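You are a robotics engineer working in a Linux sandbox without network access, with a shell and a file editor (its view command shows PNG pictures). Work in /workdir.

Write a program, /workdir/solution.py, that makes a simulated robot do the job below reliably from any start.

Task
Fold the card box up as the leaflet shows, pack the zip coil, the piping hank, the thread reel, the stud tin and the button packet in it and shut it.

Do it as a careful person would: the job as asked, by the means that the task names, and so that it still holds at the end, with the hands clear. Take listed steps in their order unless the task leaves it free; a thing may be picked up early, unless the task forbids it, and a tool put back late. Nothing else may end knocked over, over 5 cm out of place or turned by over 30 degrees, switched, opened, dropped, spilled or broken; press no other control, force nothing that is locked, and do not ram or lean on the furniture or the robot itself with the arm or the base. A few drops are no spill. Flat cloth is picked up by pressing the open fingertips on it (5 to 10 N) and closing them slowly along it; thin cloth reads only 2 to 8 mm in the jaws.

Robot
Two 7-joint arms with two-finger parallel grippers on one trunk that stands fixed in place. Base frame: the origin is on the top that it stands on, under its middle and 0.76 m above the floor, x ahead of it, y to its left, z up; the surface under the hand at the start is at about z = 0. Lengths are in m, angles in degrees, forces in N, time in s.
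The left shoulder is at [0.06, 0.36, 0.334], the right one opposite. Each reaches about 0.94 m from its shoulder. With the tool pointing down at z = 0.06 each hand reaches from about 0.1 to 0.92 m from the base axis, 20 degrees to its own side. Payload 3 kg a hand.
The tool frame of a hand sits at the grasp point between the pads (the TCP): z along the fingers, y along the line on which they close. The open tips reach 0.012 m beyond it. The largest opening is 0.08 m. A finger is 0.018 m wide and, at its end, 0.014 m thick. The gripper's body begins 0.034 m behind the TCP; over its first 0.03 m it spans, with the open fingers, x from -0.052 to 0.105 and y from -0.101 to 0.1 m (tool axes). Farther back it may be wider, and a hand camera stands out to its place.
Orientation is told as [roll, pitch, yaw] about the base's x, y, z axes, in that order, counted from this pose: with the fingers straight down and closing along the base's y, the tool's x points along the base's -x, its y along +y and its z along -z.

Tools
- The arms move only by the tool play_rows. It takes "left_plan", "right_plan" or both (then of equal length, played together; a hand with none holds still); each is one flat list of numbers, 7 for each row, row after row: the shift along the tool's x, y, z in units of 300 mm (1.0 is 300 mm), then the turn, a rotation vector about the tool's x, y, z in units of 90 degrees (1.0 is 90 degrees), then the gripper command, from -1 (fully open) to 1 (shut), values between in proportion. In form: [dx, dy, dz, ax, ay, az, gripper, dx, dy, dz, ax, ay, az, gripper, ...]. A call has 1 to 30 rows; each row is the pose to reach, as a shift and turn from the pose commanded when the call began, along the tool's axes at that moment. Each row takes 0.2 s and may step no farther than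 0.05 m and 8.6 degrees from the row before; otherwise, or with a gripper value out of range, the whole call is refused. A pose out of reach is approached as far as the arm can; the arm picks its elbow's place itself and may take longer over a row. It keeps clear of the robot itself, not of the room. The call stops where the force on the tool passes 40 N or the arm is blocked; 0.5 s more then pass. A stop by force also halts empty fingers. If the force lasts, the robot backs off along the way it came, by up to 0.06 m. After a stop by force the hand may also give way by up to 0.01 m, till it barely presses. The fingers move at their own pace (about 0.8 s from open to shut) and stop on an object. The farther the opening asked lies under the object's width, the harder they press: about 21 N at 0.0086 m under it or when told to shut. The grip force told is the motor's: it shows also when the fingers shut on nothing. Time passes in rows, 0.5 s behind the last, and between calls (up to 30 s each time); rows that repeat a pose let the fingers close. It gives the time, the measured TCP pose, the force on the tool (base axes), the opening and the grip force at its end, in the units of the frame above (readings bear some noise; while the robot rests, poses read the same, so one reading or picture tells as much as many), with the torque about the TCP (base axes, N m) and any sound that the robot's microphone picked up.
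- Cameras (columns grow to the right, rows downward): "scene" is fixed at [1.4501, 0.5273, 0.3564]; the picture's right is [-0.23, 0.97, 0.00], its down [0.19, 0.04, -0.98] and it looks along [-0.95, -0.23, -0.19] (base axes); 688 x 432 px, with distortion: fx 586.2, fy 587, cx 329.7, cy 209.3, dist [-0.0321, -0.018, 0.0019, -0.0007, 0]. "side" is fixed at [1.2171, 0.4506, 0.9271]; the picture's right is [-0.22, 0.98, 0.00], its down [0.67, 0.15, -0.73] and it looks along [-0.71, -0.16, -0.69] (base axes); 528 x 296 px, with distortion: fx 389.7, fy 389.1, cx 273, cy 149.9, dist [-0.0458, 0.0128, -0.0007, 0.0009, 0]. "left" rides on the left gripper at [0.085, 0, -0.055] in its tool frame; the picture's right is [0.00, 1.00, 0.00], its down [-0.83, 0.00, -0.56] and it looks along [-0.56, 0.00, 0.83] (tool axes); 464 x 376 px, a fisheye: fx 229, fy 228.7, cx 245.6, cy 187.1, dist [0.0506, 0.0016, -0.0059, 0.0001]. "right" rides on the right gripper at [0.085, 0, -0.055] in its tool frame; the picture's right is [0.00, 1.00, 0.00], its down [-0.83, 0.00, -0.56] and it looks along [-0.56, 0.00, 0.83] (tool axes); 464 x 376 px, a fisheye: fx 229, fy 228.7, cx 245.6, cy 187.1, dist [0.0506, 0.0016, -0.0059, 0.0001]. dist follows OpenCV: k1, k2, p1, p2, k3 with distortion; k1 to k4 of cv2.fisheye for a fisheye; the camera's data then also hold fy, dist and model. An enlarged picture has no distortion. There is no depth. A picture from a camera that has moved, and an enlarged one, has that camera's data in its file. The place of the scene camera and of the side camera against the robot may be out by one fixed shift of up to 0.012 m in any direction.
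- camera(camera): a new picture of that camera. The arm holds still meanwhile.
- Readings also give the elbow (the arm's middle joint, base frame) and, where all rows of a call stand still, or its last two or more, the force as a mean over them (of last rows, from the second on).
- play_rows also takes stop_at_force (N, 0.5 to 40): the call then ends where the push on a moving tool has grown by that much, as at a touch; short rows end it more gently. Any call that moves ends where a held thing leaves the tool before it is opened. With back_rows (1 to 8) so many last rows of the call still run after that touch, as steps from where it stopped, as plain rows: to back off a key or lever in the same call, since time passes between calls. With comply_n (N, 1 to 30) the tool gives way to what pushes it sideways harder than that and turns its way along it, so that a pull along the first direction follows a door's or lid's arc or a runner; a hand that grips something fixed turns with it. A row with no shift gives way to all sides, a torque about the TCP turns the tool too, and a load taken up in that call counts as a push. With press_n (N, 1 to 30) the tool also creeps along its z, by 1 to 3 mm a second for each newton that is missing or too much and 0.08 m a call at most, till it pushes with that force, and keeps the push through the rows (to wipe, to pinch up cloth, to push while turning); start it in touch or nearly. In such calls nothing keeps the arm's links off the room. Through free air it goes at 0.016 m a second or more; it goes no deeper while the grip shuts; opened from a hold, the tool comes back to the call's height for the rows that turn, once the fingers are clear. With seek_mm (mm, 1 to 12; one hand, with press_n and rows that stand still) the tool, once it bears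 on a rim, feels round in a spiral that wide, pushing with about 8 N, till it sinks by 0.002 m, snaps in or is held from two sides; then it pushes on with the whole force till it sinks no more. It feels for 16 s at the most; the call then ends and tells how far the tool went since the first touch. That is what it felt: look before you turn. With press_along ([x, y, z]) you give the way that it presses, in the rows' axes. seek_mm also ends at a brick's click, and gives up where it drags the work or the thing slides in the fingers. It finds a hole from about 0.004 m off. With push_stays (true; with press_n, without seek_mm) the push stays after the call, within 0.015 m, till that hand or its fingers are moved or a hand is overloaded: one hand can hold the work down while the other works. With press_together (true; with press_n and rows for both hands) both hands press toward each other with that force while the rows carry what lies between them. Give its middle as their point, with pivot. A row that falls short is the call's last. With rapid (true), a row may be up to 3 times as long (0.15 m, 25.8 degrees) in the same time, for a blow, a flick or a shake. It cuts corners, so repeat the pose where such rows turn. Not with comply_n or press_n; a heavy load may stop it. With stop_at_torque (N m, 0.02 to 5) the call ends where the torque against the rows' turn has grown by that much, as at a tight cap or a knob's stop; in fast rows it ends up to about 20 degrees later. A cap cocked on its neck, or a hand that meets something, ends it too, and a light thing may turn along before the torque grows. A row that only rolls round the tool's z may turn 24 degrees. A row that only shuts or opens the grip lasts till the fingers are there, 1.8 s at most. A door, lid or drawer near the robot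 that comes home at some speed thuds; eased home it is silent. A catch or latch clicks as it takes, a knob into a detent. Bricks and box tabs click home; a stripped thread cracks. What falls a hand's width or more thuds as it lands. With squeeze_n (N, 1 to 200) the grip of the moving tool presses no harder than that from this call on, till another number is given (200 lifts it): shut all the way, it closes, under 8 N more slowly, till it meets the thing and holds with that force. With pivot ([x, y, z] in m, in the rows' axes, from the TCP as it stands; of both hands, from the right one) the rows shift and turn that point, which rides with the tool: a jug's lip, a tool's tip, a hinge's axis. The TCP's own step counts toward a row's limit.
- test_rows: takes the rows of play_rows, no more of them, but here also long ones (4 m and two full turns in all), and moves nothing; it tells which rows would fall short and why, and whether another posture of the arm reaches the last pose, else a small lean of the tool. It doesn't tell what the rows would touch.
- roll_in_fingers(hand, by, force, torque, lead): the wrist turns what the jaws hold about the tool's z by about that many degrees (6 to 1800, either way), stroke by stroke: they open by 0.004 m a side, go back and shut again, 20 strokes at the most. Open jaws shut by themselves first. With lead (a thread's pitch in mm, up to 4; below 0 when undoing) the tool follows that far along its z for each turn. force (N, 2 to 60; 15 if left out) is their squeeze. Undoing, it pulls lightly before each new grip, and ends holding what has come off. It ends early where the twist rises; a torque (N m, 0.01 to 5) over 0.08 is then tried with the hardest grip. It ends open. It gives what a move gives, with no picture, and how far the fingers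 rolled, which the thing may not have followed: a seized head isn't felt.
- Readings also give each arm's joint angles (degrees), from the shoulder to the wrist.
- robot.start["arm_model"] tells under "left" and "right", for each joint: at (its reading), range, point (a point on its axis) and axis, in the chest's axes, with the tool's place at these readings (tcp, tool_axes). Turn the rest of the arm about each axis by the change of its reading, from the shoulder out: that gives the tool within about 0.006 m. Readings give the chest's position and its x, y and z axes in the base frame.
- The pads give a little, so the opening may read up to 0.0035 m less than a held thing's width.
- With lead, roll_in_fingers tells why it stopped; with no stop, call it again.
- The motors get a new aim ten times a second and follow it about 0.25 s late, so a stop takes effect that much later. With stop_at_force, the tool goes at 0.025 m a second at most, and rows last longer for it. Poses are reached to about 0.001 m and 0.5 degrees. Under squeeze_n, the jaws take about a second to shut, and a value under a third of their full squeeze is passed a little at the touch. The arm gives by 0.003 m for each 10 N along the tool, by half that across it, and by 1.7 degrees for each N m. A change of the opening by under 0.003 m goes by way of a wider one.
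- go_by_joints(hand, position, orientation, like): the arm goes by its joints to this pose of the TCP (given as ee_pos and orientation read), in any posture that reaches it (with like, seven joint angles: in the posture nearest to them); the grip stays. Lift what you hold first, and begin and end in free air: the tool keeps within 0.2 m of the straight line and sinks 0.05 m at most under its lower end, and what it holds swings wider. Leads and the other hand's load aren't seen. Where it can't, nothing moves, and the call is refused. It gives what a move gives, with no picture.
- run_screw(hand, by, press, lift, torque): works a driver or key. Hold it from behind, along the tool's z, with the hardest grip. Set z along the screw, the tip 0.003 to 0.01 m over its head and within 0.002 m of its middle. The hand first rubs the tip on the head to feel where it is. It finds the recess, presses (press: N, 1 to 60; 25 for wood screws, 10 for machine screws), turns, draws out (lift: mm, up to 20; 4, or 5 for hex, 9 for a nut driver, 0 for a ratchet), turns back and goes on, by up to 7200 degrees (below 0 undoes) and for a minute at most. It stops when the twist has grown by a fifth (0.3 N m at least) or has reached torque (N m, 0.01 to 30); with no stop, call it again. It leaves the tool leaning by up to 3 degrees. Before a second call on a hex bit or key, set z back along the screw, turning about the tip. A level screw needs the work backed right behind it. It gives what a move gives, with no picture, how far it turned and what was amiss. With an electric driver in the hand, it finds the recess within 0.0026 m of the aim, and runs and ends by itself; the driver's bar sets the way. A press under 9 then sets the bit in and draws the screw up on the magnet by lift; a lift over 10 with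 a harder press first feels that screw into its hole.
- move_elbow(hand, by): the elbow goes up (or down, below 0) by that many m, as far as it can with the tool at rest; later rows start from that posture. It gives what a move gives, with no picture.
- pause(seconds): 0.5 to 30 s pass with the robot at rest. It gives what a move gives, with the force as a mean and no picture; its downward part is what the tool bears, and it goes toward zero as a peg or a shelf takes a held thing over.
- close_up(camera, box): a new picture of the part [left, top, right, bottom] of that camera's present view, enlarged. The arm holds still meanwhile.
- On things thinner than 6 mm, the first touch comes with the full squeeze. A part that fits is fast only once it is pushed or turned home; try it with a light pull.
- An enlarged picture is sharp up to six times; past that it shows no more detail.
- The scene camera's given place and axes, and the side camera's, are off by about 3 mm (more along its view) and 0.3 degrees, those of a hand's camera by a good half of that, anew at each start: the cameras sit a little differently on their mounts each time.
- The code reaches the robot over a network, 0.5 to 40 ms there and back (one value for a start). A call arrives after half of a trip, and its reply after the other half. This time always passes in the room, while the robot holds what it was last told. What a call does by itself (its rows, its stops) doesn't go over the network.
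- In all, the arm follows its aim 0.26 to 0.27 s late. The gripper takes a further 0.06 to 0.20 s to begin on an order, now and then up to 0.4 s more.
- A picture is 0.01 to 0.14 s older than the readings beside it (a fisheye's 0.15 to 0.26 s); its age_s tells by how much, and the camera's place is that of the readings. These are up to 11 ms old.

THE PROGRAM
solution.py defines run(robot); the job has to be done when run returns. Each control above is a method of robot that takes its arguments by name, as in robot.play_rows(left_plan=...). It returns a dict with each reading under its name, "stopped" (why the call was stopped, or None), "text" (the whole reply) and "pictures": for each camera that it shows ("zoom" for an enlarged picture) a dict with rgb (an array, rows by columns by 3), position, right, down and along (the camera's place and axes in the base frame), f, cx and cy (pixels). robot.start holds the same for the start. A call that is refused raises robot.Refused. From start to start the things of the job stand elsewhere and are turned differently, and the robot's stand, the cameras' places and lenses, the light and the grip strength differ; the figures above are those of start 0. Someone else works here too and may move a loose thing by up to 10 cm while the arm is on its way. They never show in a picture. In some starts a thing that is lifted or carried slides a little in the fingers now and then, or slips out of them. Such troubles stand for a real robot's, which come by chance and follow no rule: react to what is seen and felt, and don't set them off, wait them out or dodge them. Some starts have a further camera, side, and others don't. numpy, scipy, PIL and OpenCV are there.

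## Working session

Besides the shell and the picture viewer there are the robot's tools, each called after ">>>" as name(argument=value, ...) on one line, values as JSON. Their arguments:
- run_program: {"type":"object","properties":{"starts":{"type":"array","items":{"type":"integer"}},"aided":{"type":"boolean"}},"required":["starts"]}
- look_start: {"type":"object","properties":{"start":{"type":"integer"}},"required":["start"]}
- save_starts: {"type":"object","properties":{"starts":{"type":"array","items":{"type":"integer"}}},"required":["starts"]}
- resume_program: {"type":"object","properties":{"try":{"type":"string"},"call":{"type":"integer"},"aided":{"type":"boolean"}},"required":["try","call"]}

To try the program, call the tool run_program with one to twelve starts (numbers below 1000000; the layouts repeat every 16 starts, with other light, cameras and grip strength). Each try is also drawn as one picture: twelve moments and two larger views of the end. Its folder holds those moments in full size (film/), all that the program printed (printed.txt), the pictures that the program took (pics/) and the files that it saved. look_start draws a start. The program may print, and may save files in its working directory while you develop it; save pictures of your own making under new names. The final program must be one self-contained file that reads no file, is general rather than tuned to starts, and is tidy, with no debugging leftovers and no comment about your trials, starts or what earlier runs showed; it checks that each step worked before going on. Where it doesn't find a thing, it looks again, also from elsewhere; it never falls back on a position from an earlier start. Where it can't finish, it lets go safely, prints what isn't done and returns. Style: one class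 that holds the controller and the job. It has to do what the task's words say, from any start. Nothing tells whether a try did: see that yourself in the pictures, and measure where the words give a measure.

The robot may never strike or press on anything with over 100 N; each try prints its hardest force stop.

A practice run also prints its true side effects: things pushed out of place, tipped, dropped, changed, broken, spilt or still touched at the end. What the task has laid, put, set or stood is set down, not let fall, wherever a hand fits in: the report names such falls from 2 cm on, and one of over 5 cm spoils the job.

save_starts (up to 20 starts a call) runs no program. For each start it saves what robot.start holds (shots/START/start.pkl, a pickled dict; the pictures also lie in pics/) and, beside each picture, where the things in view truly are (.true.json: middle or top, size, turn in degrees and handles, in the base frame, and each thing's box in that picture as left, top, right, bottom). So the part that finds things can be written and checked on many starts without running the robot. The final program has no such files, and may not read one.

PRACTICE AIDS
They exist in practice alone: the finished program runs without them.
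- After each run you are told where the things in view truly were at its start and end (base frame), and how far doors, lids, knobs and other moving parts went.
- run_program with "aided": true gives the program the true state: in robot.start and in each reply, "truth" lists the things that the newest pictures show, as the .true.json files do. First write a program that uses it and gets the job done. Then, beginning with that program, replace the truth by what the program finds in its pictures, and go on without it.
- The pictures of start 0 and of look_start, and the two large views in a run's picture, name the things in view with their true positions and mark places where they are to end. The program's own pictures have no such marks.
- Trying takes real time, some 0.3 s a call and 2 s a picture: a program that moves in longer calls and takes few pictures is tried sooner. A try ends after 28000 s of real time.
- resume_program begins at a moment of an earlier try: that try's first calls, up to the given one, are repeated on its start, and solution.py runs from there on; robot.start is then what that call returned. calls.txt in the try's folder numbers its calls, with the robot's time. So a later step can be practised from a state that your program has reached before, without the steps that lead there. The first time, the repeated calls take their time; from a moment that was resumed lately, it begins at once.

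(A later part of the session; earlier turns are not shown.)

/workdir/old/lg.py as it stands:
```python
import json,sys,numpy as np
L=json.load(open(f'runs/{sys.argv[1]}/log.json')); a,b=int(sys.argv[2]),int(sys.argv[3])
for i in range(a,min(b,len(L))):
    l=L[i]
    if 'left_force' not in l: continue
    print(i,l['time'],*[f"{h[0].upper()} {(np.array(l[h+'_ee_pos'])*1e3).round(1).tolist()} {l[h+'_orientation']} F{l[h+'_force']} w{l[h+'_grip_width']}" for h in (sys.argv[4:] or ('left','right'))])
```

```bash
cd /workdir; cat src/6_job.py src/9_run.py
```

```text
    # ----------------------------------------------------------------------------------------------------- folding

    def stop_at(self, point, rotation):
        return dict(zip(("point", "rotation"), self.on_table(point, rotation)))

    def hold_down(self, plan, newtons):
        """Sets the hand that holds the card, and so begins a fold."""
        hand, (spot, facing) = OTHER[plan["hand"]], plan["hold"]["poses"][1]
        point, rotation = self.on_table(spot, facing)
        self.busy += [hand, plan["hand"]]
        if plan["hold"].get("pinch"):
            self.move(hand, dict(point=above(point), rotation=rotation, opening=0.03), point + Z * 0.003, step=0.02, squeeze_n=200)
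            self.take(hand)
        else:
            inside = self.on_table(spot * [1, 0.76, 1])[0]
            self.move(hand, dict(point=above(point), rotation=rotation, opening=0), inside + Z * 0.04, inside + Z * 0.01,
                      dict(point=point + Z * 0.005, step=0.01), dict(point=point + Z * 0.002, step=0.004),
                      dict(point=point - Z * newtons / 8000, step=0.0012), squeeze_n=200)
        if not self.push(hand, -Z, newtons, 0.0008):
            raise InterruptedError("nothing under the hand that holds")

    def poke(self, hand, point, rotation, out, newtons):
        """Sets the fingers against a flap's edge with a force; gives how far the aim then lies from `point`."""
        start = point + out * 0.005
        self.move(hand, dict(point=np.r_[start[:2], self.aim[hand][0][2]], rotation=rotation, opening=0), start + Z * 0.008,
                  dict(point=point + out * 0.004, step=0.003), squeeze_n=200)
        self.move(hand, self.aim[hand][0] + Z * (point - self.pose(hand)[0])[2] - out * 0.005, step=0.0008)
        self.push(hand, -out, newtons, 0.0005, ease=newtons < 5)
        return self.aim[hand][0] - point

    def flap_stops(self, plan, name, angles):
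        return [self.stop_at(*flap_pose(self.angles, name, plan["work"]["style"], angle)) for angle in angles]

    def crack_flap(self, plan, name):
        """Lifts a flat flap by friction on its edge, far enough for it to keep a gap that a finger can get under."""
        hand, out = plan["hand"], place_frame(self.place)[0] @ crease(name, self.angles)[2]
        newtons, top, bow = (14, 28, 0.007) if name == "front wall" else (12.5, 31, 0.002)
        stops = self.flap_stops(plan, name, np.linspace(self.angles[name], top, 13))
        offset = self.poke(hand, stops[0]["point"], stops[0]["rotation"], out, newtons)
        self.move(hand, *[stop["point"] + offset - out * bow * k * k for stop, k in zip(stops, np.linspace(0, 1, 13))][1:])
        print('   crack', (self.force(hand) @ out).round(1))
        self.move(hand, self.aim[hand][0] + out * 0.032, step=0.008)
        self.measure([name], [hand, "zoom"])

    def straighten(self, name):
        """Takes a wall and the panels beyond it for one straight flap with the same outer edge."""
        if name in CHAINS:
            shares = {"wall top": 0.52, "inner wall": 0.46} if name == "front wall" else {"lid": 0.76}
            self.angles.update(flap_state(self.angles, name, self.angles[name] + sum(k * self.angles[n] for n, k in shares.items())))

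    def lift_lid(self):
        """Breaks the back wall's crease by lifting the lid by one of its wings."""
        plan = self.stage(lambda: lift_job(self.angles), [lambda: flap_job({**self.angles, "back wall": 15}, "back wall")])
        hand = plan["hand"]
        self.hold_down(plan, 22)
        angles = np.r_[np.linspace(self.angles["back wall"], LIFT, 21), np.linspace(LIFT, 18, 9)]
        stops = [self.stop_at(*lift_pose(self.angles, plan["work"]["wing"], plan["work"]["style"], angle)) for angle in angles]
        self.move(hand, dict(stops[0], point=above(stops[0]["point"]), opening=0.04), stops[0], step=0.025, squeeze_n=200)
        if self.take(hand, squeeze=12) > 0.001:
            self.move(hand, *stops[1:21])
            self.angles["back wall"] = 17
            self.peak(plan)
            self.move(hand, *stops[21:])

    def fold_flap(self, name, ahead):
        """Breaks a flat flap's crease with a small lift, then gets behind its edge and folds it over."""
        if name == "back wall" and self.angles[name] < 8:
            return self.lift_lid()
        goal = OVERFOLD[name]
        plan = self.stage(lambda: flap_job(self.angles, name), ahead)
        hand, out = plan["hand"], place_frame(self.place)[0] @ crease(name, self.angles)[2]
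        self.hold_down(plan, 16 if name == "back wall" else 27)
        for _ in range(4):
            self.straighten(name)
            if edge_height(name, self.angles[name]) > 0.002:
                break
            self.crack_flap(plan, name)
        else:
            return
        start = self.angles[name]
        angles = np.r_[np.arange(start, 64, 3.5), np.arange(max(64, start), goal, 6), goal]
        stops = self.flap_stops(plan, name, angles)
        newtons, bow = {"front wall": (5, 0.0015), "back wall": (2.5, 0)}.get(name, (6, 0.0015))
        offset = self.poke(hand, stops[0]["point"], stops[0]["rotation"], out, newtons * (start < 25))
        for stop, a in zip(stops, angles):
            stop["point"] += offset * np.interp(a, [64, 90], [1, 0]) - out * np.interp(a - start, [0, 20, 35, 60], [0, bow, bow, 0])
        self.move(hand, *[stop for stop, a in zip(stops[1:], angles[1:]) if a < 134], step=0.012)
        self.angles.update(SPRUNG[name])
        if goal > 134:
            self.move(hand, *[stop for stop, a in zip(stops, angles) if a >= 134], step=0.001 if name in SIDES else 0.0015)
        self.peak(plan)
        height = self.pose(hand)[0][2]
        back = [stop for stop, a in zip(stops, angles) if a > 55 and (a < 134 or stop["point"][2] > height)][::-2]
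        self.move(hand, *back, back[-1]["point"] + out * (0.3 * reach_of(name) if name in CHAINS else 0.008), step=0.01)

    def fold_ear(self, name, ahead):
        """Pinches an ear, turns it well past its place and back."""
        plan = self.stage(lambda: ear_job(self.angles, name), ahead)
        hand, style, goal = plan["hand"], plan["work"]["style"], OVERFOLD[name]
        self.hold_down(plan, 12)
        if name in EARS[:2] or self.angles[name] < 55:
            angles = np.r_[np.linspace((self.angles[name], 85), (goal, 85), 22), np.linspace((goal, 85), (84, 87), 10), [(82, 92)]]
            stops = [self.stop_at(*ear_pose(self.angles, name, style, *pair)) for pair in angles]
            self.move(hand, dict(stops[0], point=above(stops[0]["point"]), opening=0.06), stops[0], step=0.025, squeeze_n=200)
            if self.take(hand) < 0.001:
                return
            self.move(hand, *stops[1:23])
            self.angles.update(SPRUNG[name])
            self.move(hand, *stops[23:])
            self.release(hand)
        if name in EARS[2:]:
            self.crimp_ear(hand, name, style)

    def crimp_ear(self, hand, name, style):
        """Squeezes a back ear flat against its side. An ear that stayed over the back wall would keep that from rising."""
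        behind, ahead, shut = (self.stop_at(*crimp_pose(name, style, *spot)) for spot in ((-0.045, 0.015), (0.031, 0.015), (0.034, 0)))
        self.move(hand, above(self.aim[hand][0], 0.085), dict(behind, point=above(behind["point"], 0.085), opening=0.05),
                  dict(behind, step=0.025), dict(ahead, step=0.008), squeeze_n=200)
        self.move(hand, dict(point=(ahead["point"] + shut["point"]) / 2, opening=0.03, step=0.004), dict(shut, opening=0.012, step=0.004))
        print('   crimp', self.take(hand, 4, 12))
        del self.gripping[hand]
        self.move(hand, dict(opening=0.03), dict(ahead, opening=0.05, step=0.006), dict(behind, step=0.012), squeeze_n=200)

    def upright_side(self, name):
        """Pinches a side so that it stands upright. While it leans outwards its ear sticks up and blocks the inner wall."""
        plan = self.plan_alone([option([self.on_table(*g["pose"])], g["merit"], grip=g)
                                for g in grip_options(self.angles) if g["panel"] == name], 0.04)
        if plan and self.take_postures(plan["postures"]) and self.confirm_place():
            self.drag(plan["hand"], plan["work"]["grip"], [])
            self.let_go()
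            self.measure(SIDES)

    def roll_front(self, ahead):
        """Rolls the inner wall over the ears, squeezes the double wall and presses its tabs into their slots."""
        self.stage(lambda: roll_job(self.angles), ahead, arms=False)
        for side in SIDES:
            if self.angles[side] < 79:
                self.upright_side(side)
        plan = self.stage(lambda: roll_job(self.angles))
        hand, style = plan["hand"], (plan["work"]["poses"][0][1], plan["work"]["along"])
        self.hold_down(plan, 22)
        first, *path = [dict(self.stop_at(*jaw_pose(*style, x, z, width)), opening=width / 1000, step=0.012 if x > 90 else 0.004)
                        for x, z, width in roll_path(self.angles)]
        self.move(hand, dict(first, point=above(first["point"]), step=0.04), dict(first, step=0.025), squeeze_n=200)
        self.angles.update({"front wall": 50, "wall top": 50, "inner wall": 40})
        self.move(hand, *path, dict(self.stop_at(*squeeze_pose(*style, 41, 22)), opening=0.041, step=0.002))
        self.gripping[hand] = 0.08
        if self.squeeze_front(hand, style):
            self.heard = ""
            self.grip(hand, 0, 3, squeeze_n=12)
            self.move(hand, *[self.stop_at(*jaw_pose(*style, 83.5, z, 0)) for z in (22, 9)], step=0.001)
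            self.push(hand, -Z, 27, 0.001)
            self.peak(plan)
            if "click" in self.heard:
                self.angles.update(SPRUNG["inner wall"])
                self.gripping[hand], self.locked = 0.03, True

    def squeeze_front(self, hand, style):
        """Rocks the jaws on the double wall till the tabs have scraped across the floor; tells whether they have."""
        gap = 31.0
        for _ in range(5):
            for tilt, lead in ((22, 3), (22, 6), (22, 6), (15, 1), (7, 1), (0, 1)):
                c, s = np.cos(np.radians(tilt)), np.sin(np.radians(tilt))
                width = (gap + 17.5 * s) / c
                stop = self.stop_at(*squeeze_pose(*style, width - lead * (gap > 12), tilt))
                self.move(hand, dict(stop, opening=max(width - 10, 0) / 1000, step=0.002), {}, squeeze_n=24)
                gap = 1000 * self.readings[f"{hand}_grip_width"] * c - 17.5 * s
                print('%.0f' % gap, end=' ')
            if gap < 10.5:
                return gap > 5
        return False

    # ---------------------------------------------------------------------------------------- packing and shutting

    def pick_options(self, name, place):
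        """Ways to take a thing whose fingers keep clear of the other things, and whose hand keeps clear of the box."""
        (centre, yaw), options = self.goods[name], []
        point, blocks = np.r_[centre, 0.004 + GRIP_HEIGHT], dict(enumerate(self.card_blocks(place, [self.angles])))
        for start in (yaw, yaw + 180) if GOODS[name][1] else range(0, 360, 15):
            rotation = turn(Z, start) @ DOWN
            fingers = point + finger_points(GOODS[name][0] + 0.02) @ rotation.T
            room = min([norm(fingers[:, :2] - c).min() - np.hypot(GOODS[n][0], GOODS[n][1] or 0) / 2
                        for n, (c, _) in self.goods.items() if n != name] + [0.01])
            if (hand_room(np.linspace(point, above(point), 3), rotation, 0.08, blocks) > [0.004, 0.011, 0.011]).all():
                options.append(option([(point, rotation)], room))
        return options

    def plan_pick(self, name, place):
        tray, self.tray = self.tray, (*self.tray[:3], self.tray[3] * [1, 1, 0])
        plan, self.tray = self.plan_alone(self.pick_options(name, place), 0.08, ("left",), place), tray
        return plan

    def carry_job(self, name):
        return dict(pack_job(self.angles, name, [n for n in GOODS if n not in self.goods]), needs=functools.partial(self.plan_pick, name))

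    def pack(self, name):
        hand, width, packed = "left", GOODS[name][0], [n for n in GOODS if n not in self.goods]
        self.stage(lambda: self.carry_job(name), [functools.partial(self.carry_job, n) for n in self.goods if n != name], False)
        plan = self.plan_pick(name, self.place)
        if plan is None or not self.take_postures(plan["postures"]):
            return
        stops = [self.stop_at(*pose) for pose in plan["work"]["poses"]]
        if not self.confirm_thing(name):
            return
        self.busy.append(hand)
        self.move(hand, dict(stops[0], opening=width + 0.02), dict(stops[1], step=0.02), squeeze_n=200)
        print('   grip', self.take(hand, squeeze=20), self.force(hand))
        self.move(hand, stops[0], step=0.025)
        plan = self.plan_job(pack_job(self.angles, name, packed), self.place)
        if plan is None or not self.take_postures(plan["postures"]):
            return
        stops = [self.stop_at(*pose) for pose in plan["work"]["poses"]]
        self.look('carry ' + name, ('left',))
        print('   tilt', plan["work"]["merit"] / -0.0008, 'carried', self.readings[f"{hand}_grip_width"], self.force(hand))
        self.move(hand, stops[0], stops[1]["point"] + Z * 0.02, step=0.02)
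        with contextlib.suppress(InterruptedError):
            self.move(hand, stops[1]["point"] - Z * 0.001, step=0.003, stop_at_force=4)
        print('   set', self.readings[f"{hand}_grip_width"], self.force(hand))
        del self.goods[name]

    def pack_all(self):
        """Packs the middle of the box first, then what lies nearest to the left arm, whose hand leans over the rest."""
        while self.goods:
            name = min(self.goods, key=lambda n: (n != "thread reel") * norm(self.on_table(np.r_[GOODS[n][3], 0])[0] - FOOT["left"]))
            self.insist(f"pack the {name}", lambda: self.pack(name), [], lambda: name not in self.goods)

    def shut_lid(self):
        """Raises the lid, looks where that has left the box, and steers the tuck in. A lid that sticks is eased and tried anew."""
        plan = self.stage(lambda: shut_job(self.angles))
        hand, poses = plan["hand"], [shut_pose(plan["work"]["style"], *spot) for spot in shut_path(self.angles)]
        stops = [self.stop_at(*pose) for pose in poses]
        self.busy.append(hand)
        self.heard = ""
        self.move(hand, dict(stops[0], opening=0.08), stops[1], step=0.02, squeeze_n=200)
        self.move(hand, *stops[2:8], step=0.012)
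        self.peak(plan)
        self.move(hand, *stops[8:10], step=0.008, stop_at_force=15)
        for _ in range(3):
            self.angles.update({"back wall": 89, "lid": 52})
            self.locate_box()
            stops = [self.stop_at(*pose) for pose in poses]
            with contextlib.suppress(InterruptedError):
                for stop in stops[9:]:
                    self.move(hand, stop, step=0.004, stop_at_force=15)
                    self.peak(plan)
            self.push(hand, -Z, 12, 0.001)
            self.peak(plan)
            print('   rest', self.pose(hand)[0][2] - stops[-1]["point"][2], self.heard[-40:])
            if self.pose(hand)[0][2] < stops[-1]["point"][2] + 0.004:
                self.angles.update({"back wall": 90, "lid": 90})
                self.move(hand, self.aim[hand][0] + Z * 0.012, step=0.002)
                self.peak(plan)
                return self.move(hand, dict(point=self.aim[hand][0] + Z * 0.03, step=0.004), above(self.aim[hand][0], 0.23), step=0.015)
            self.move(hand, self.aim[hand][0] + Z * 0.02, stops[9], step=0.006)

    # ----------------------------------------------------------------------------------------------------- the job

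    def insist(self, task, work, panels, done, tries=4):
        """Works at a step, lets go and looks, until the step is seen to be done."""
        for _ in range(tries):
            if done():
                return
            print(task)
            with contextlib.suppress(InterruptedError):
                work()
            self.let_go()
            self.measure(panels)
        if not done():
            raise RuntimeError(f"it didn't manage to {task}")

    def fold(self, name, following=None):
        """Folds a panel; the place for it is chosen with an eye to the fold that follows."""
        ahead = [lambda: fold_job({**self.angles, **SPRUNG[name]}, following)] if following else []
        work = self.roll_front if name == "inner wall" else functools.partial(self.fold_ear if "ear" in name else self.fold_flap, name)
        self.insist(f"fold the {name}", lambda: work(ahead), list(SPRUNG[name]),
                    lambda: self.locked if name == "inner wall" else self.angles[name] > LEAST[name])

def run(robot):
    BoxPacker(robot).run()
```

```bash
cd /workdir; ls runs/071_start0 | head -80 | tr '\n' ' '; echo; for s in 0 10; do echo "=== $s"; sed -n '/fold the back wall/,$p' runs/071_start$s/out.txt | cut -c1-210 | grep -v "^   at " | head -70; done
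```

```text
calls.txt film film.png log.json look001.pkl look002.pkl look003.pkl look004.pkl look005.pkl look006.pkl look007.pkl look008.pkl look009.pkl look010.pkl look011.pkl look012.pkl look013.pkl look014.pkl look015.pkl look016.pkl look017.pkl look018.pkl look019.pkl look020.pkl look021.pkl look022.pkl look023.pkl look024.pkl look025.pkl look026.pkl look027.pkl look028.pkl look029.pkl look030.pkl look031.pkl look032.pkl look033.pkl look034.pkl look035.pkl look036.pkl look037.pkl look038.pkl look039.pkl look040.pkl look041.pkl look042.pkl look043.pkl look044.pkl look045.pkl look046.pkl look047.pkl look048.pkl look049.pkl look050.pkl look051.pkl look052.pkl look053.pkl look054.pkl look055.pkl look056.pkl look057.pkl look058.pkl look059.pkl look060.pkl look061.pkl look062.pkl look063.pkl look064.pkl look065.pkl look066.pkl look067.pkl look068.pkl look069.pkl look070.pkl look071.pkl look072.pkl look073.pkl look074.pkl look075.pkl look076.pkl 
=== 0
fold the back wall
  slide [  0.269   0.358 108.   ] -> [ 0.33   0.325 96.   ] room 0.017 cpu=77
  right works, clear 0.018 [  0. -15.   0.] hold [ 0.01  -0.102  0.043] [  0. -30. 180.]
   peak F [-2.2  0.6 -0.9] H [-2.7 -1.2 21.1] w 0.0028 FW:90 WT:84 IW:96 lid:2 tuck:90 LS:90 LW:90 LFE:90 LBE:93 [ 0.331  0.324 96.   ]
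   t=794 cpu=79 FW:90 WT:84 IW:96 BW:17 tuck:90 LS:90 LW:91 LFE:90 LBE:93 RS:91 RW:89 RFE:90 RBE:93 [ 0.331  0.324 96.   ]
fold the back wall
  slide [ 0.331  0.324 96.   ] -> [ 0.345  0.4   90.   ] room 0.015 cpu=87
  right works, clear 0.012 [  0.  16. 180.] hold [ 0.02  -0.102  0.043] [  0. -30. 180.]
   peak F [-5.8  2.   7.5] H [ 2.2  0.4 13.2] w 0.0003 WT:84 IW:96 lid:29 tuck:90 LS:90 LW:90 LFE:90 LBE:93 RW:88 [ 0.347  0.407 87.   ]
   t=869 cpu=90 FW:90 WT:84 IW:96 BW:44 lid:10 tuck:90 LS:90 LW:91 LFE:90 LBE:93 RS:91 RW:88 RFE:90 RBE:93 [ 0.348  0.402 90.   ]
pack the thread reel
  slide [ 0.348  0.402 90.   ] -> [0.345 0.13  0.   ] room -0.024 cpu=93
  left works, clear 0.018 [0. 0. 0.]
   grip 0.0372 [-0.3  0.5  0.8]
   tilt 0.0 carried 0.0372 [ 0.7 -0.7  0.3]
   set 0.0372 [1.  0.1 1. ]
   t=926 cpu=95 FW:90 WT:84 IW:96 BW:36 lid:10 tuck:90 LS:90 LW:90 LFE:90 LBE:93 RS:91 RW:88 RFE:90 RBE:93 [0.345 0.129 0.   ]
pack the button packet
  left works, clear 0.018 [10.  0.  0.]
   grip 0.0539 [-0.9 -0.4 -0.1]
   tilt 10.0 carried 0.0537 [-0.7  0.1 -0.4]
STOP stopped in row 8 (left hand): the force on the tool changed by as much as w
   set 0.0537 [-0.7  0.1 -0.3]
   t=943 cpu=95 FW:90 WT:84 IW:96 BW:36 lid:9 tuck:90 LS:90 LW:90 LFE:90 LBE:93 RS:91 RW:88 RFE:90 RBE:93 [0.345 0.129 0.   ]
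pack the piping hank
  left works, clear 0.018 [0. 0. 0.]
   grip 0.0512 [-0.6  0.9  0.4]
   tilt 0.0 carried 0.0512 [ 0.  -0.6 -0.1]
STOP stopped in row 7 (left hand): the force on the tool changed by as much as w
   set 0.0512 [ 0.9 -0.3 -1.3]
   t=959 cpu=96 FW:90 WT:84 IW:96 BW:36 lid:9 tuck:90 LS:90 LW:90 LFE:90 LBE:93 RS:91 RW:88 RFE:90 RBE:93 [0.345 0.129 0.   ]
pack the stud tin
  left works, clear 0.018 [0. 0. 0.]
   grip 0.0478 [-0.3 -0.6 -0.1]
   tilt 0.0 carried 0.0478 [-0.3  0.5 -0.4]
STOP stopped in row 7 (left hand): the force on the tool changed by as much as w
   set 0.0478 [-0.3 -0.2 -0.2]
   t=975 cpu=97 FW:90 WT:84 IW:96 BW:36 lid:9 tuck:90 LS:90 LW:90 LFE:90 LBE:93 RS:91 RW:88 RFE:90 RBE:93 [0.345 0.129 0.   ]
pack the zip coil
  left works, clear 0.018 [0. 0. 0.]
   grip 0.0491 [-0.5  0.2  0.1]
   tilt 0.0 carried 0.0487 [-0.3 -0.1 -0.2]
STOP stopped in row 7 (left hand): the force on the tool changed by as much as w
   set 0.0487 [ 0.2  0.5 -0.3]
   t=992 cpu=97 FW:90 WT:84 IW:96 BW:36 lid:9 tuck:90 LS:90 LW:90 LFE:90 LBE:93 RS:91 RW:88 RFE:90 RBE:93 [0.345 0.128 0.   ]
shut
  left works, clear 0.010 [  0.  22. -90.]
   peak F [0.  0.1 0.1] H [-0.7 -0.4 -0.4] w 0.0797 WT:84 BW:82 lid:18 tuck:91 LW:90 LBE:93 RS:91 RW:88 RBE:93 [0.38  0.127 0.   ]
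STOP stopped in row 8 (left hand): the force on the tool changed by as much as w
   t=1011 cpu=97 FW:90 WT:84 IW:96 BW:74 lid:40 tuck:91 LS:90 LW:90 LFE:90 LBE:93 RS:91 RW:89 RFE:90 RBE:93 [ 0.379  0.127 -1.   ]
shut
  slide [ 0.379  0.127 -1.   ] -> [0.345 0.175 0.   ] room -0.005 cpu=100
  slide [ 0.379  0.127 -1.   ] -> [0.345 0.175 0.   ] room -0.005 cpu=103
  slide [ 0.379  0.127 -1.   ] -> [0.345 0.13  0.   ] room -0.005 cpu=106
  slide [ 0.379  0.127 -1.   ] -> [0.345 0.175 0.   ] room -0.005 cpu=109
  slide [ 0.379  0.127 -1.   ] -> [0.345 0.175 0.   ] room -0.005 cpu=112
  slide [ 0.379  0.127 -1.   ] -> [0.345 0.13  0.   ] room -0.005 cpu=115
  slide [ 0.379  0.127 -1.   ] -> [0.345 0.13  0.   ] room -0.005 cpu=119
  slide [ 0.379  0.127 -1.   ] -> [  0.315   0.13  -24.   ] room -0.005 cpu=122
   t=1047 cpu=123 FW:90 WT:84 IW:96 BW:74 lid:40 tuck:91 LS:90 LW:90 LFE:90 LBE:93 RS:91 RW:89 RFE:90 RBE:93 [ 0.379  0.127 -1.   ]
Traceback (most recent call last):
  File "solution.py", line 1497, in run
    try: b.update(); b.locate_box(); job(b)
                                     ~~~^^^
  File "solution.py", line 1506, in job
    try: b.insist('shut', b.shut_lid, ['lid', 'back wall'], lambda: b.angles['lid'] > 84 and b.fresh.get('card box lid', {}).get('now', 0) > 84, 2)
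         ~~~~~~~~^^^^^^^^^^^^^^^^^^^^^^^^^^^^^^^^^^^^^^^^^^^^^^^^^^^^^^^^^^^^^^^^^^^^^^^^^^^^^^^^^^^^^^^^^^^^^^^^^^^^^^^^^^^^^^^^^^^^^^^^^^^^^^^^^^
  File "solution.py", line 1397, in insist
    work()
    ~~~~^^
=== 10
fold the back wall
  slide [ 0.345  0.34  96.   ] -> [ 0.39   0.385 78.   ] room 0.011 cpu=84
  right works, clear 0.018 [  0. -15.   0.] hold [ 0.01  -0.102  0.043] [  0. -15. 180.]
   peak F [-2.3 -0.3  0.7] H [ 0.3  1.7 21.6] w 0.0026 FW:90 WT:86 IW:93 lid:7 tuck:90 LS:90 LW:90 LFE:90 LBE:94 [ 0.392  0.387 77.   ]
   t=864 cpu=85 FW:90 WT:86 IW:93 BW:17 tuck:90 LS:90 LW:91 LFE:90 LBE:94 RS:91 RW:88 RFE:90 RBE:94 [ 0.393  0.386 78.   ]
fold the back wall
  right works, clear 0.018 [  0.  16. 180.] hold [ 0.045 -0.102  0.043] [  0. -30. 180.]
   peak F [-13.5  13.   23.6] H [ 9.4 -6.3 11.6] w 0.0 FW:90 WT:86 IW:93 lid:66 tuck:91 LS:92 LW:91 LFE:90 RW:84 [ 0.397  0.41  68.   ]
   t=914 cpu=88 FW:90 WT:86 IW:93 BW:44 lid:31 tuck:91 LS:91 LW:91 LFE:90 LBE:94 RS:91 RW:84 RFE:90 RBE:94 [ 0.397  0.389 77.   ]
pack the thread reel
  slide [ 0.397  0.389 77.   ] -> [ 0.36  0.19 90.  ] room -0.024 cpu=91
  slide [ 0.36  0.19 90.  ] -> [ 0.375  0.265 90.   ] room -0.046 cpu=95
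  left works, clear 0.018 [-10.   0. 180.]
   grip 0.0371 [-0.4  0.4 -0.7]
   tilt 10.0 carried 0.0371 [ 1.2  0.5 -0.3]
STOP stopped in row 8 (left hand): the force on the tool changed by as much as w
   set 0.0371 [-0.4  0.4  0. ]
   t=994 cpu=96 FW:90 WT:86 IW:93 BW:19 lid:30 tuck:91 LS:91 LW:91 LFE:90 LBE:94 RS:90 RW:84 RFE:90 RBE:94 [ 0.375  0.264 90.   ]
pack the stud tin
  left works, clear 0.018 [-19.   0. 180.]
   grip 0.048 [ 0.1 -0.2 -0.1]
   tilt 17.204650534085253 carried 0.048 [-0.3  0.5 -1.1]
   set 0.048 [-0.4  0.5 -0.6]
   t=1017 cpu=97 FW:90 WT:86 IW:93 BW:19 lid:30 tuck:91 LS:91 LW:91 LFE:90 LBE:94 RS:90 RW:84 RFE:90 RBE:94 [ 0.375  0.264 90.   ]
pack the button packet
  left works, clear 0.018 [-10.   0. 180.]
   grip 0.0539 [ 0.2  0.1 -0.7]
   tilt 10.0 carried 0.0537 [-1.  -0.2  0.3]
STOP stopped in row 8 (left hand): the force on the tool changed by as much as w
   set 0.0537 [-0.5  0.1  0.6]
   t=1035 cpu=97 FW:90 WT:86 IW:93 BW:19 lid:30 tuck:91 LS:91 LW:91 LFE:90 LBE:94 RS:90 RW:84 RFE:90 RBE:94 [ 0.375  0.264 90.   ]
pack the zip coil
  left works, clear 0.018 [  0.   0. 180.]
   grip 0.0497 [ 0.1  0.9 -0.2]
   tilt 0.0 carried 0.0497 [ 0.4  0.5 -1.1]
   set 0.0494 [-0.1 -0.4 -0.7]
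   t=1051 cpu=98 FW:90 WT:86 IW:93 BW:19 lid:30 tuck:91 LS:91 LW:91 LFE:90 LBE:94 RS:90 RW:84 RFE:90 RBE:94 [ 0.375  0.264 90.   ]
pack the piping hank
  left works, clear 0.018 [ 10.   0. 180.]
   grip 0.0513 [-0.6  0.4 -0.6]
   tilt 10.0 carried 0.0513 [ 0.  -0.2 -1.3]
   set 0.0513 [0.5 0.  0.2]
   t=1067 cpu=99 FW:90 WT:86 IW:93 BW:19 lid:30 tuck:91 LS:91 LW:91 LFE:90 LBE:94 RS:90 RW:84 RFE:90 RBE:94 [ 0.375  0.264 90.   ]
shut
  right works, clear 0.014 [  0.   0. -90.]
   peak F [-0.8 -0.2 -0.3] H [ 0.2  0.1 -0.5] w 0.0797 WT:86 IW:93 BW:49 lid:66 tuck:91 LW:91 LBE:94 RW:84 RBE:94 [ 0.376  0.288 90.   ]
STOP stopped in row 8 (right hand): the force on the tool changed by as much as 
   t=1084 cpu=99 FW:90 WT:86 IW:93 BW:43 lid:64 tuck:91 LS:91 LW:91 LFE:90 LBE:94 RS:89 RW:82 RFE:90 RBE:93 [ 0.377  0.343 90.   ]
shut
   MOVED [ 0.377  0.343 90.   ] [ 0.379  0.345 92.   ]
  left works, clear 0.018 [ 0. -8. 90.]
   peak F [-1.7 -0.4  2.2] H [-1.   0.2 -0.9] w 0.0799 WT:86 IW:93 BW:47 lid:68 tuck:91 LW:91 RS:89 RW:81 RBE:93 [ 0.378  0.368 92.   ]
STOP stopped in row 8 (left hand): the force on the tool changed by as much as w
   t=1104 cpu=99 FW:90 WT:86 IW:93 BW:25 lid:48 tuck:92 LS:91 LW:91 LFE:90 LBE:94 RS:89 RW:81 RFE:90 RBE:93 [ 0.373  0.47  93.   ]
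!! heard: thud, thud
   t=1114 cpu=99 FW:90 WT:86 IW:93 BW:25 lid:48 tuck:92 LS:91 LW:91 LFE:90 LBE:94 RS:89 RW:81 RFE:90 RBE:93 [  0.343   0.46  105.   ]
Traceback (most recent call last):
  File "solution.py", line 1497, in run
    try: b.update(); b.locate_box(); job(b)
                                     ~~~^^^
  File "solution.py", line 1506, in job
    try: b.insist('shut', b.shut_lid, ['lid', 'back wall'], lambda: b.angles['lid'] > 84 and b.fresh.get('card box lid', {}).get('now', 0) > 84, 2)
         ~~~~~~~~^^^^^^^^^^^^^^^^^^^^^^^^^^^^^^^^^^^^^^^^^^^^^^^^^^^^^^^^^^^^^^^^^^^^^^^^^^^^^^^^^^^^^^^^^^^^^^^^^^^^^^^^^^^^^^^^^^^^^^^^^^^^^^^^^^
  File "solution.py", line 1401, in insist
    raise RuntimeError(f"it didn't manage to {task}")
RuntimeError: it didn't manage to shut
```

```bash
cd /workdir; for s in 2 3 4 8 13 15 0 12; do echo "=== $s"; sed -n '/fold the inner wall/,/fold the tuck/p' runs/071_start$s/out.txt | cut -c1-190 | head -12; done
```

```text
=== 2
fold the inner wall
  right works, clear 0.018 [  0.   0. -90.] hold [-0.17  -0.     0.018] [  0.  35. 135.]
  right works, clear 0.018 [  0.   0. -90.] hold [-0.17  -0.     0.018] [  0.  35. 135.]
STOP stopped in row 15 (right hand): the force on the tool passed its limit at 4
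   t=374 cpu=26 FW:51 WT:24 IW:38 LS:82 LFE:82 LBE:95 RS:81 RFE:82 RBE:94 [   0.29     0.299 -127.   ]
fold the inner wall
  right works, clear 0.018 [  0.   0. -90.] hold [-0.17  -0.     0.018] [  0.  35. 135.]
  right works, clear 0.018 [  0.   0. -90.] hold [-0.17  -0.     0.018] [  0.  35. 135.]
STOP stopped in row 2 (right hand): the held thing left the tool; the commanded 
28 28 28 24 28 32 22 14 7 7 7 9    peak F [ 7.9  3.1 25.9] H [-1.1 -0.5  0.4] w 0.0093 FW:90 WT:61 IW:119 LFE:90 LBE:95 RFE:90 RBE:94 [   0.29    0.3  -127.  ]
   t=428 cpu=27 FW:52 WT:34 IW:73 LS:82 LFE:86 LBE:95 RS:81 RFE:86 RBE:94 [   0.29    0.3  -127.  ]
fold the inner wall
=== 3
fold the inner wall
  right works, clear 0.018 [  0.   0. -90.] hold [-0.17  -0.     0.018] [  0.  35. 135.]
  right works, clear 0.018 [  0.   0. -90.] hold [-0.17  -0.     0.018] [  0.  35. 135.]
STOP stopped in row 12 (right hand): the force on the tool passed its limit at 4
   t=428 cpu=41 FW:51 WT:24 IW:27 LS:81 LFE:81 LBE:93 RS:84 RFE:81 RBE:96 [   0.291    0.268 -121.   ]
fold the inner wall
  right works, clear 0.018 [  0.   0. -90.] hold [-0.17  -0.     0.018] [  0.  35. 135.]
  right works, clear 0.018 [  0.   0. -90.] hold [-0.17  -0.     0.018] [  0.  35. 135.]
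27 22 19 22 28 32 25 16 10 7 7 9    peak F [ 9.8  1.7 27.3] H [ 1.7  1.  19.6] w 0.0091 FW:90 WT:61 IW:118 LFE:90 LBE:93 RFE:90 RBE:95 [   0.292    0.268 -121.   ]
   t=477 cpu=42 FW:52 WT:34 IW:72 LS:81 LFE:86 LBE:93 RS:84 RFE:86 RBE:95 [   0.292    0.268 -121.   ]
fold the inner wall
  right works, clear 0.018 [  0.   0. -90.] hold [-0.17  -0.     0.018] [  0.  35. 135.]
=== 4
fold the inner wall
  right works, clear 0.018 [ 0.  0. 90.] hold [-0.17  -0.     0.018] [  0.  35. 135.]
  right works, clear 0.018 [ 0.  0. 90.] hold [-0.17  -0.     0.018] [  0.  35. 135.]
26 20 19 22 28 33 25 17 13 7 7 9    peak F [11.2 -9.7 31.6] H [ 1.8 -1.4 24.1] w 0.0093 FW:90 WT:62 IW:118 LFE:90 LBE:94 RS:89 RFE:90 [  0.346   0.212 -72.   ]
   t=524 cpu=50 FW:52 WT:34 IW:74 LS:82 LFE:86 LBE:94 RS:89 RFE:86 RBE:95 [  0.346   0.212 -72.   ]
fold the inner wall
  right works, clear 0.018 [ 0.  0. 90.] hold [-0.17  -0.     0.018] [  0.  35. 135.]
  right works, clear 0.018 [ 0.  0. 90.] hold [-0.17  -0.     0.018] [  0.  35. 135.]
STOP stopped in row 28 (right hand): the force on the tool passed its limit at 4
   t=541 cpu=51 FW:52 WT:34 IW:74 LS:82 LFE:88 LBE:94 RS:89 RFE:88 RBE:95 [  0.346   0.214 -72.   ]
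fold the inner wall
  right works, clear 0.018 [ 0.  0. 90.] hold [-0.17  -0.     0.018] [  0.  35. 135.]
=== 8
fold the inner wall
  right works, clear 0.013 [ 0.  0. 90.] hold [-0.115 -0.06   0.018] [  0.  35. 180.]
  right works, clear 0.013 [ 0.  0. 90.] hold [-0.115 -0.06   0.018] [  0.  35. 180.]
STOP stopped in row 14 (right hand): the force on the tool passed its limit at 4
   t=521 cpu=46 FW:59 WT:27 IW:24 LS:83 LFE:84 LBE:94 RS:83 RFE:84 RBE:95 [   0.319    0.304 -108.   ]
fold the inner wall
  right works, clear 0.007 [ 0.  0. 90.] hold [-0.115  0.06   0.018] [  0.  35. 180.]
  right works, clear 0.007 [ 0.  0. 90.] hold [-0.115  0.06   0.018] [  0.  35. 180.]
26 24 24 28 33 36 27 23 22 27 31 35 27 23 22 26 31 34 27 22 22 25 30 34 26 22 21 25 30 34    t=584 cpu=48 FW:52 WT:19 IW:58 LS:86 LFE:84 LBE:94 RS:86 RFE:84 RBE:94 [   0.32     0.311 -109.  
fold the inner wall
  right works, clear 0.009 [ 0.  0. 90.] hold [-0.115  0.06   0.018] [  0.  35. 180.]
  right works, clear 0.009 [ 0.  0. 90.] hold [-0.115  0.06   0.018] [  0.  35. 180.]
=== 13
fold the inner wall
  right works, clear 0.013 [  0.   0. -90.] hold [-0.115  0.06   0.018] [  0.  35. 180.]
  right works, clear 0.013 [ 0.  0. 90.] hold [-0.115  0.06   0.018] [  0.  35. 180.]
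STOP stopped in row 12 (right hand): the force on the tool passed its limit at 4
   t=393 cpu=30 FW:60 WT:27 IW:19 LS:82 LFE:84 LBE:96 RS:82 RFE:84 RBE:95 [  0.378   0.35  -97.   ]
fold the inner wall
  right works, clear 0.013 [ 0.  0. 90.] hold [-0.115  0.06   0.018] [  0.  35. 180.]
  right works, clear 0.013 [ 0.  0. 90.] hold [-0.115  0.06   0.018] [  0.  35. 180.]
24 19 12 7 7 10    peak F [11.9 -4.4 25.6] H [ 0.4 -1.1 17.4] w 0.0091 FW:90 WT:62 IW:118 LFE:90 RS:88 RFE:90 RBE:95 [  0.38    0.351 -97.   ]
   t=434 cpu=31 FW:52 WT:35 IW:70 LS:88 LFE:86 LBE:96 RS:88 RFE:86 RBE:95 [  0.379   0.351 -97.   ]
fold the inner wall
  right works, clear 0.013 [ 0.  0. 90.] hold [-0.115  0.06   0.018] [  0.  35. 180.]
=== 15
fold the inner wall
  right works, clear 0.018 [ 0.  0. 90.] hold [-0.115  0.06   0.018] [  0.  35. 180.]
  right works, clear 0.018 [  0.   0. -90.] hold [-0.115 -0.06   0.018] [  0.  35. 180.]
STOP stopped in row 6 (right hand): the force on the tool passed its limit at 40
   t=388 cpu=26 FW:59 WT:30 IW:8 LS:81 LFE:82 LBE:95 RS:80 RFE:82 RBE:94 [   0.347    0.344 -103.   ]
fold the inner wall
  slide [   0.347    0.344 -103.   ] -> [ 0.345  0.34  66.   ] room -0.007 cpu=34
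   at [ 0.313  0.338 12.   ]
   at [ 0.343  0.339 66.   ]
  slide [ 0.343  0.339 66.   ] -> [ 0.345  0.34  60.   ] room 0.026 cpu=38
   at [ 0.344  0.34  60.   ]
  left works, clear 0.018 [  0.   0. -90.] hold [-0.23   0.06   0.015] [0. 0. 0.]
=== 0
fold the inner wall
  slide [  0.316   0.311 -96.   ] -> [   0.345    0.295 -102.   ] room 0.022 cpu=41
   at [   0.345    0.295 -102.   ]
  right works, clear 0.013 [  0.   0. -90.] hold [-0.115 -0.06   0.018] [  0.  35. 180.]
  right works, clear 0.018 [ 0.  0. 90.] hold [-0.115 -0.06   0.018] [  0.  35. 180.]
25 22 18 13 8 9 !! heard: click, click
   peak F [ 8.1 -3.2 26.1] H [ 0.4 -1.  24.4] w 0.0093 FW:90 WT:82 IW:99 LS:90 LFE:90 LBE:93 RS:91 RFE:90 [   0.346    0.296 -102.   ]
   t=486 cpu=42 FW:90 WT:84 IW:96 LS:90 LFE:90 LBE:93 RS:91 RFE:90 RBE:94 [   0.346    0.296 -102.   ]
fold the tuck
=== 12
fold the inner wall
  slide [ 0.469  0.387 30.   ] -> [ 0.435  0.34  60.   ] room 0.018 cpu=29
   at [ 0.436  0.341 60.   ]
  left works, clear 0.018 [  0.   0. -90.] hold [-0.17   0.     0.015] [0. 0. 0.]
  left works, clear 0.018 [  0.   0. -90.] hold [-0.17   0.     0.015] [0. 0. 0.]
25 17 9 8 8 9 !! heard: click, click
   peak F [ 2.8  3.7 24.8] H [-4.1  1.3 19.4] w 0.0093 FW:90 WT:81 IW:99 LS:90 LFE:90 RFE:90 RBE:96 [ 0.437  0.343 60.   ]
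   t=437 cpu=30 FW:90 WT:89 IW:90 LS:90 LFE:90 LBE:95 RS:90 RFE:90 RBE:96 [ 0.437  0.343 60.   ]
fold the tuck
```

```bash
cd /workdir; cat lg.py; cat lk.py; for s in 0 1 2 3 4 7 8 10 12 13 14 15; do echo -n "$s: "; grep -B3 -m1 "fold the inner wall" runs/071_start$s/out.txt | grep "t=" | cut -c1-150; done; grep -n "" runs/071_start13/calls.txt | awk -F'\t' 'NR>150 && NR<200' | cut -c1-150 | head -50
```

```text
import json,sys,numpy as np
d,a,b=sys.argv[1],float(sys.argv[2]),float(sys.argv[3]); yaw=np.radians(float(sys.argv[4])) if len(sys.argv)>4 else 0
c=np.array([float(x) for x in sys.argv[5:7]]+[0]) if len(sys.argv)>6 else np.zeros(3)
F=np.array([[np.cos(yaw),np.sin(yaw),0],[-np.sin(yaw),np.cos(yaw),0],[0,0,1]])
for i,r in enumerate(json.load(open(f'runs/{d}/log.json'))):
    if 'left_ee_pos' in r and a<=r.get('time',-1)<=b: print(i,'%.1f'%r['time'],*[x for h in('left','right') for x in (h[0],(1000*F@(r[h+'_ee_pos']-c)).round(1),(F@r[h+'_force']).round(1),round(r[h+'_grip_width']*1000,1))])
import sys,pickle,glob,cv2,numpy as np
def load(f):
    L=pickle.load(open(f,'rb'))
    for p in L['pics'].values(): p['rgb']=cv2.imdecode(np.frombuffer(p['rgb'],np.uint8),1)
    return L
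def tile(ims,cols,h=380):
    ims=[cv2.resize(i,(int(i.shape[1]*h/i.shape[0]),h),interpolation=cv2.INTER_AREA) for i in ims]; w=max(i.shape[1] for i in ims)
    ims=[np.pad(i,((0,2),(0,w-i.shape[1]+2),(0,0))) for i in ims]; ims+=[ims[0]*0]*(-len(ims)%cols)
    return np.vstack([np.hstack(ims[i:i+cols]) for i in range(0,len(ims),cols)])
if __name__=='__main__':
    run=sys.argv[1]
    if len(sys.argv)==2:
        for f in sorted(glob.glob(f'runs/{run}/look*.pkl')):
            L=pickle.load(open(f,'rb')); print(f[-7:-4],L['tag'][:22],','.join(L['pics']),end=' | ')
    else:
        cols=int(sys.argv[2]); h=int(sys.argv[3]); ims=[]
        for a in sys.argv[4:]:
            n,c=a.split(':'); im=load(f'runs/{run}/look{int(n):03d}.pkl')['pics'][c]['rgb'].copy(); cv2.putText(im,a,(5,20),0,.6,(255,255,0),2); ims.append(im)
        cv2.imwrite('w/m.png',tile(ims,cols,h)[...,::-1])
0:    t=397 cpu=34 WT:9 LS:81 LFE:76 LBE:93 RS:86 RFE:76 RBE:94 [  0.316   0.311 -96.   ]
   t=413 cpu=34 FW:41 WT:14 IW:3 LS:80 LFE:77 LBE:93 RS:86 RFE:77 RBE:94 [  0.316   0.311 -96.   ]
1:    t=433 cpu=40 WT:9 LS:77 LFE:76 LBE:96 RS:86 RFE:77 RBE:96 [   0.345    0.372 -114.   ]
   t=450 cpu=40 FW:40 WT:15 IW:1 LS:77 LFE:77 LBE:96 RS:80 RFE:77 RBE:96 [   0.345    0.372 -114.   ]
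2:    t=333 cpu=25 WT:7 LS:86 LFE:77 LBE:95 RS:86 RFE:76 RBE:94 [   0.287    0.295 -127.   ]
   t=351 cpu=25 FW:41 WT:15 IW:1 LS:82 LFE:77 LBE:95 RS:81 RFE:76 RBE:94 [   0.287    0.295 -127.   ]
3:    t=386 cpu=40 WT:9 LS:84 LFE:76 LBE:94 RS:84 RFE:77 RBE:96 [   0.289    0.265 -121.   ]
   t=403 cpu=40 FW:41 WT:15 IW:1 LS:81 LFE:77 LBE:93 RS:84 RFE:77 RBE:96 [   0.289    0.265 -121.   ]
4:    t=445 cpu=49 WT:8 LS:87 LFE:76 LBE:94 RS:87 RFE:77 RBE:95 [  0.345   0.213 -72.   ]
   t=464 cpu=49 FW:40 WT:15 IW:1 LS:82 LFE:77 LBE:94 RS:87 RFE:77 RBE:95 [  0.345   0.212 -72.   ]
7:    t=357 cpu=27 FW:41 WT:16 IW:1 LS:82 LFE:77 LBE:94 RS:82 RFE:78 RBE:96 [  0.407   0.226 -66.   ]
8:    t=480 cpu=45 WT:8 LS:89 LFE:76 LBE:94 RS:89 RFE:76 RBE:95 [   0.316    0.296 -108.   ]
   t=498 cpu=45 FW:40 WT:16 IW:1 LS:82 LFE:77 LBE:94 RS:89 RFE:78 RBE:95 [   0.316    0.296 -108.   ]
10:    t=467 cpu=43 WT:8 LS:89 LFE:76 LBE:94 RS:87 RFE:76 RBE:94 [  0.333   0.3   -85.   ]
   t=483 cpu=43 FW:42 WT:13 IW:1 LS:82 LFE:78 LBE:94 RS:81 RFE:76 RBE:94 [  0.333   0.299 -85.   ]
12:    t=343 cpu=22 WT:8 LS:87 LFE:77 LBE:95 RS:85 RFE:77 RBE:96 [ 0.469  0.388 30.   ]
   t=361 cpu=22 FW:42 WT:12 IW:1 LS:82 LFE:77 LBE:95 RS:82 RFE:77 RBE:96 [ 0.469  0.387 30.   ]
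13:    t=354 cpu=29 WT:10 LS:86 LFE:76 LBE:96 RS:87 RFE:76 RBE:95 [  0.376   0.342 -96.   ]
   t=369 cpu=29 FW:42 WT:13 IW:3 LS:82 LFE:78 LBE:96 RS:81 RFE:76 RBE:95 [  0.376   0.341 -96.   ]
14:    t=441 cpu=40 WT:6 LS:87 LFE:77 LBE:94 RS:84 RFE:77 RBE:94 [  0.421   0.24  -48.   ]
   t=460 cpu=40 FW:36 WT:19 IW:1 LS:82 LFE:77 LBE:94 RS:81 RFE:77 RBE:94 [  0.422   0.239 -48.   ]
15:    t=346 cpu=25 WT:7 LS:78 LFE:76 LBE:94 RS:85 RFE:77 RBE:94 [   0.33     0.297 -108.   ]
   t=363 cpu=25 FW:42 WT:12 IW:3 LS:78 LFE:77 LBE:94 RS:80 RFE:77 RBE:94 [   0.33     0.297 -108.   ]
151:151 255.2 s play_rows
152:152 257.9 s play_rows
153:153 259.4 s play_rows
154:154 265.0 s play_rows
155:155 267.1 s play_rows
156:156 268.6 s play_rows
157:157 271.7 s play_rows
158:158 273.0 s play_rows
159:159 274.8 s play_rows
160:160 274.8 s close_up
161:161 274.8 s camera
162:162 274.8 s camera
163:163 280.8 s go_by_joints
164:164 280.8 s close_up
165:165 282.0 s play_rows
166:166 283.3 s play_rows
167:167 286.9 s play_rows
168:168 289.6 s play_rows
169:169 291.1 s play_rows
170:170 292.3 s play_rows
171:171 292.3 s close_up
172:172 292.3 s camera
173:173 292.4 s camera
174:174 295.2 s go_by_joints
175:175 299.6 s go_by_joints
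176:176 299.6 s close_up
177:177 302.6 s play_rows
178:178 303.9 s play_rows
179:179 304.8 s play_rows
180:180 306.4 s play_rows
181:181 308.5 s play_rows
182:182 313.4 s play_rows
183:183 316.1 s play_rows
184:184 317.6 s play_rows
185:185 323.2 s play_rows
186:186 324.5 s play_rows
187:187 326.2 s play_rows
188:188 329.4 s play_rows
189:189 330.5 s play_rows
190:190 332.2 s play_rows
191:191 332.3 s close_up
192:192 332.3 s camera
193:193 332.4 s camera
194:194 335.3 s go_by_joints
195:195 337.9 s go_by_joints
196:196 337.9 s close_up
197:197 341.5 s play_rows
198:198 343.0 s play_rows
199:199 345.0 s play_rows
```

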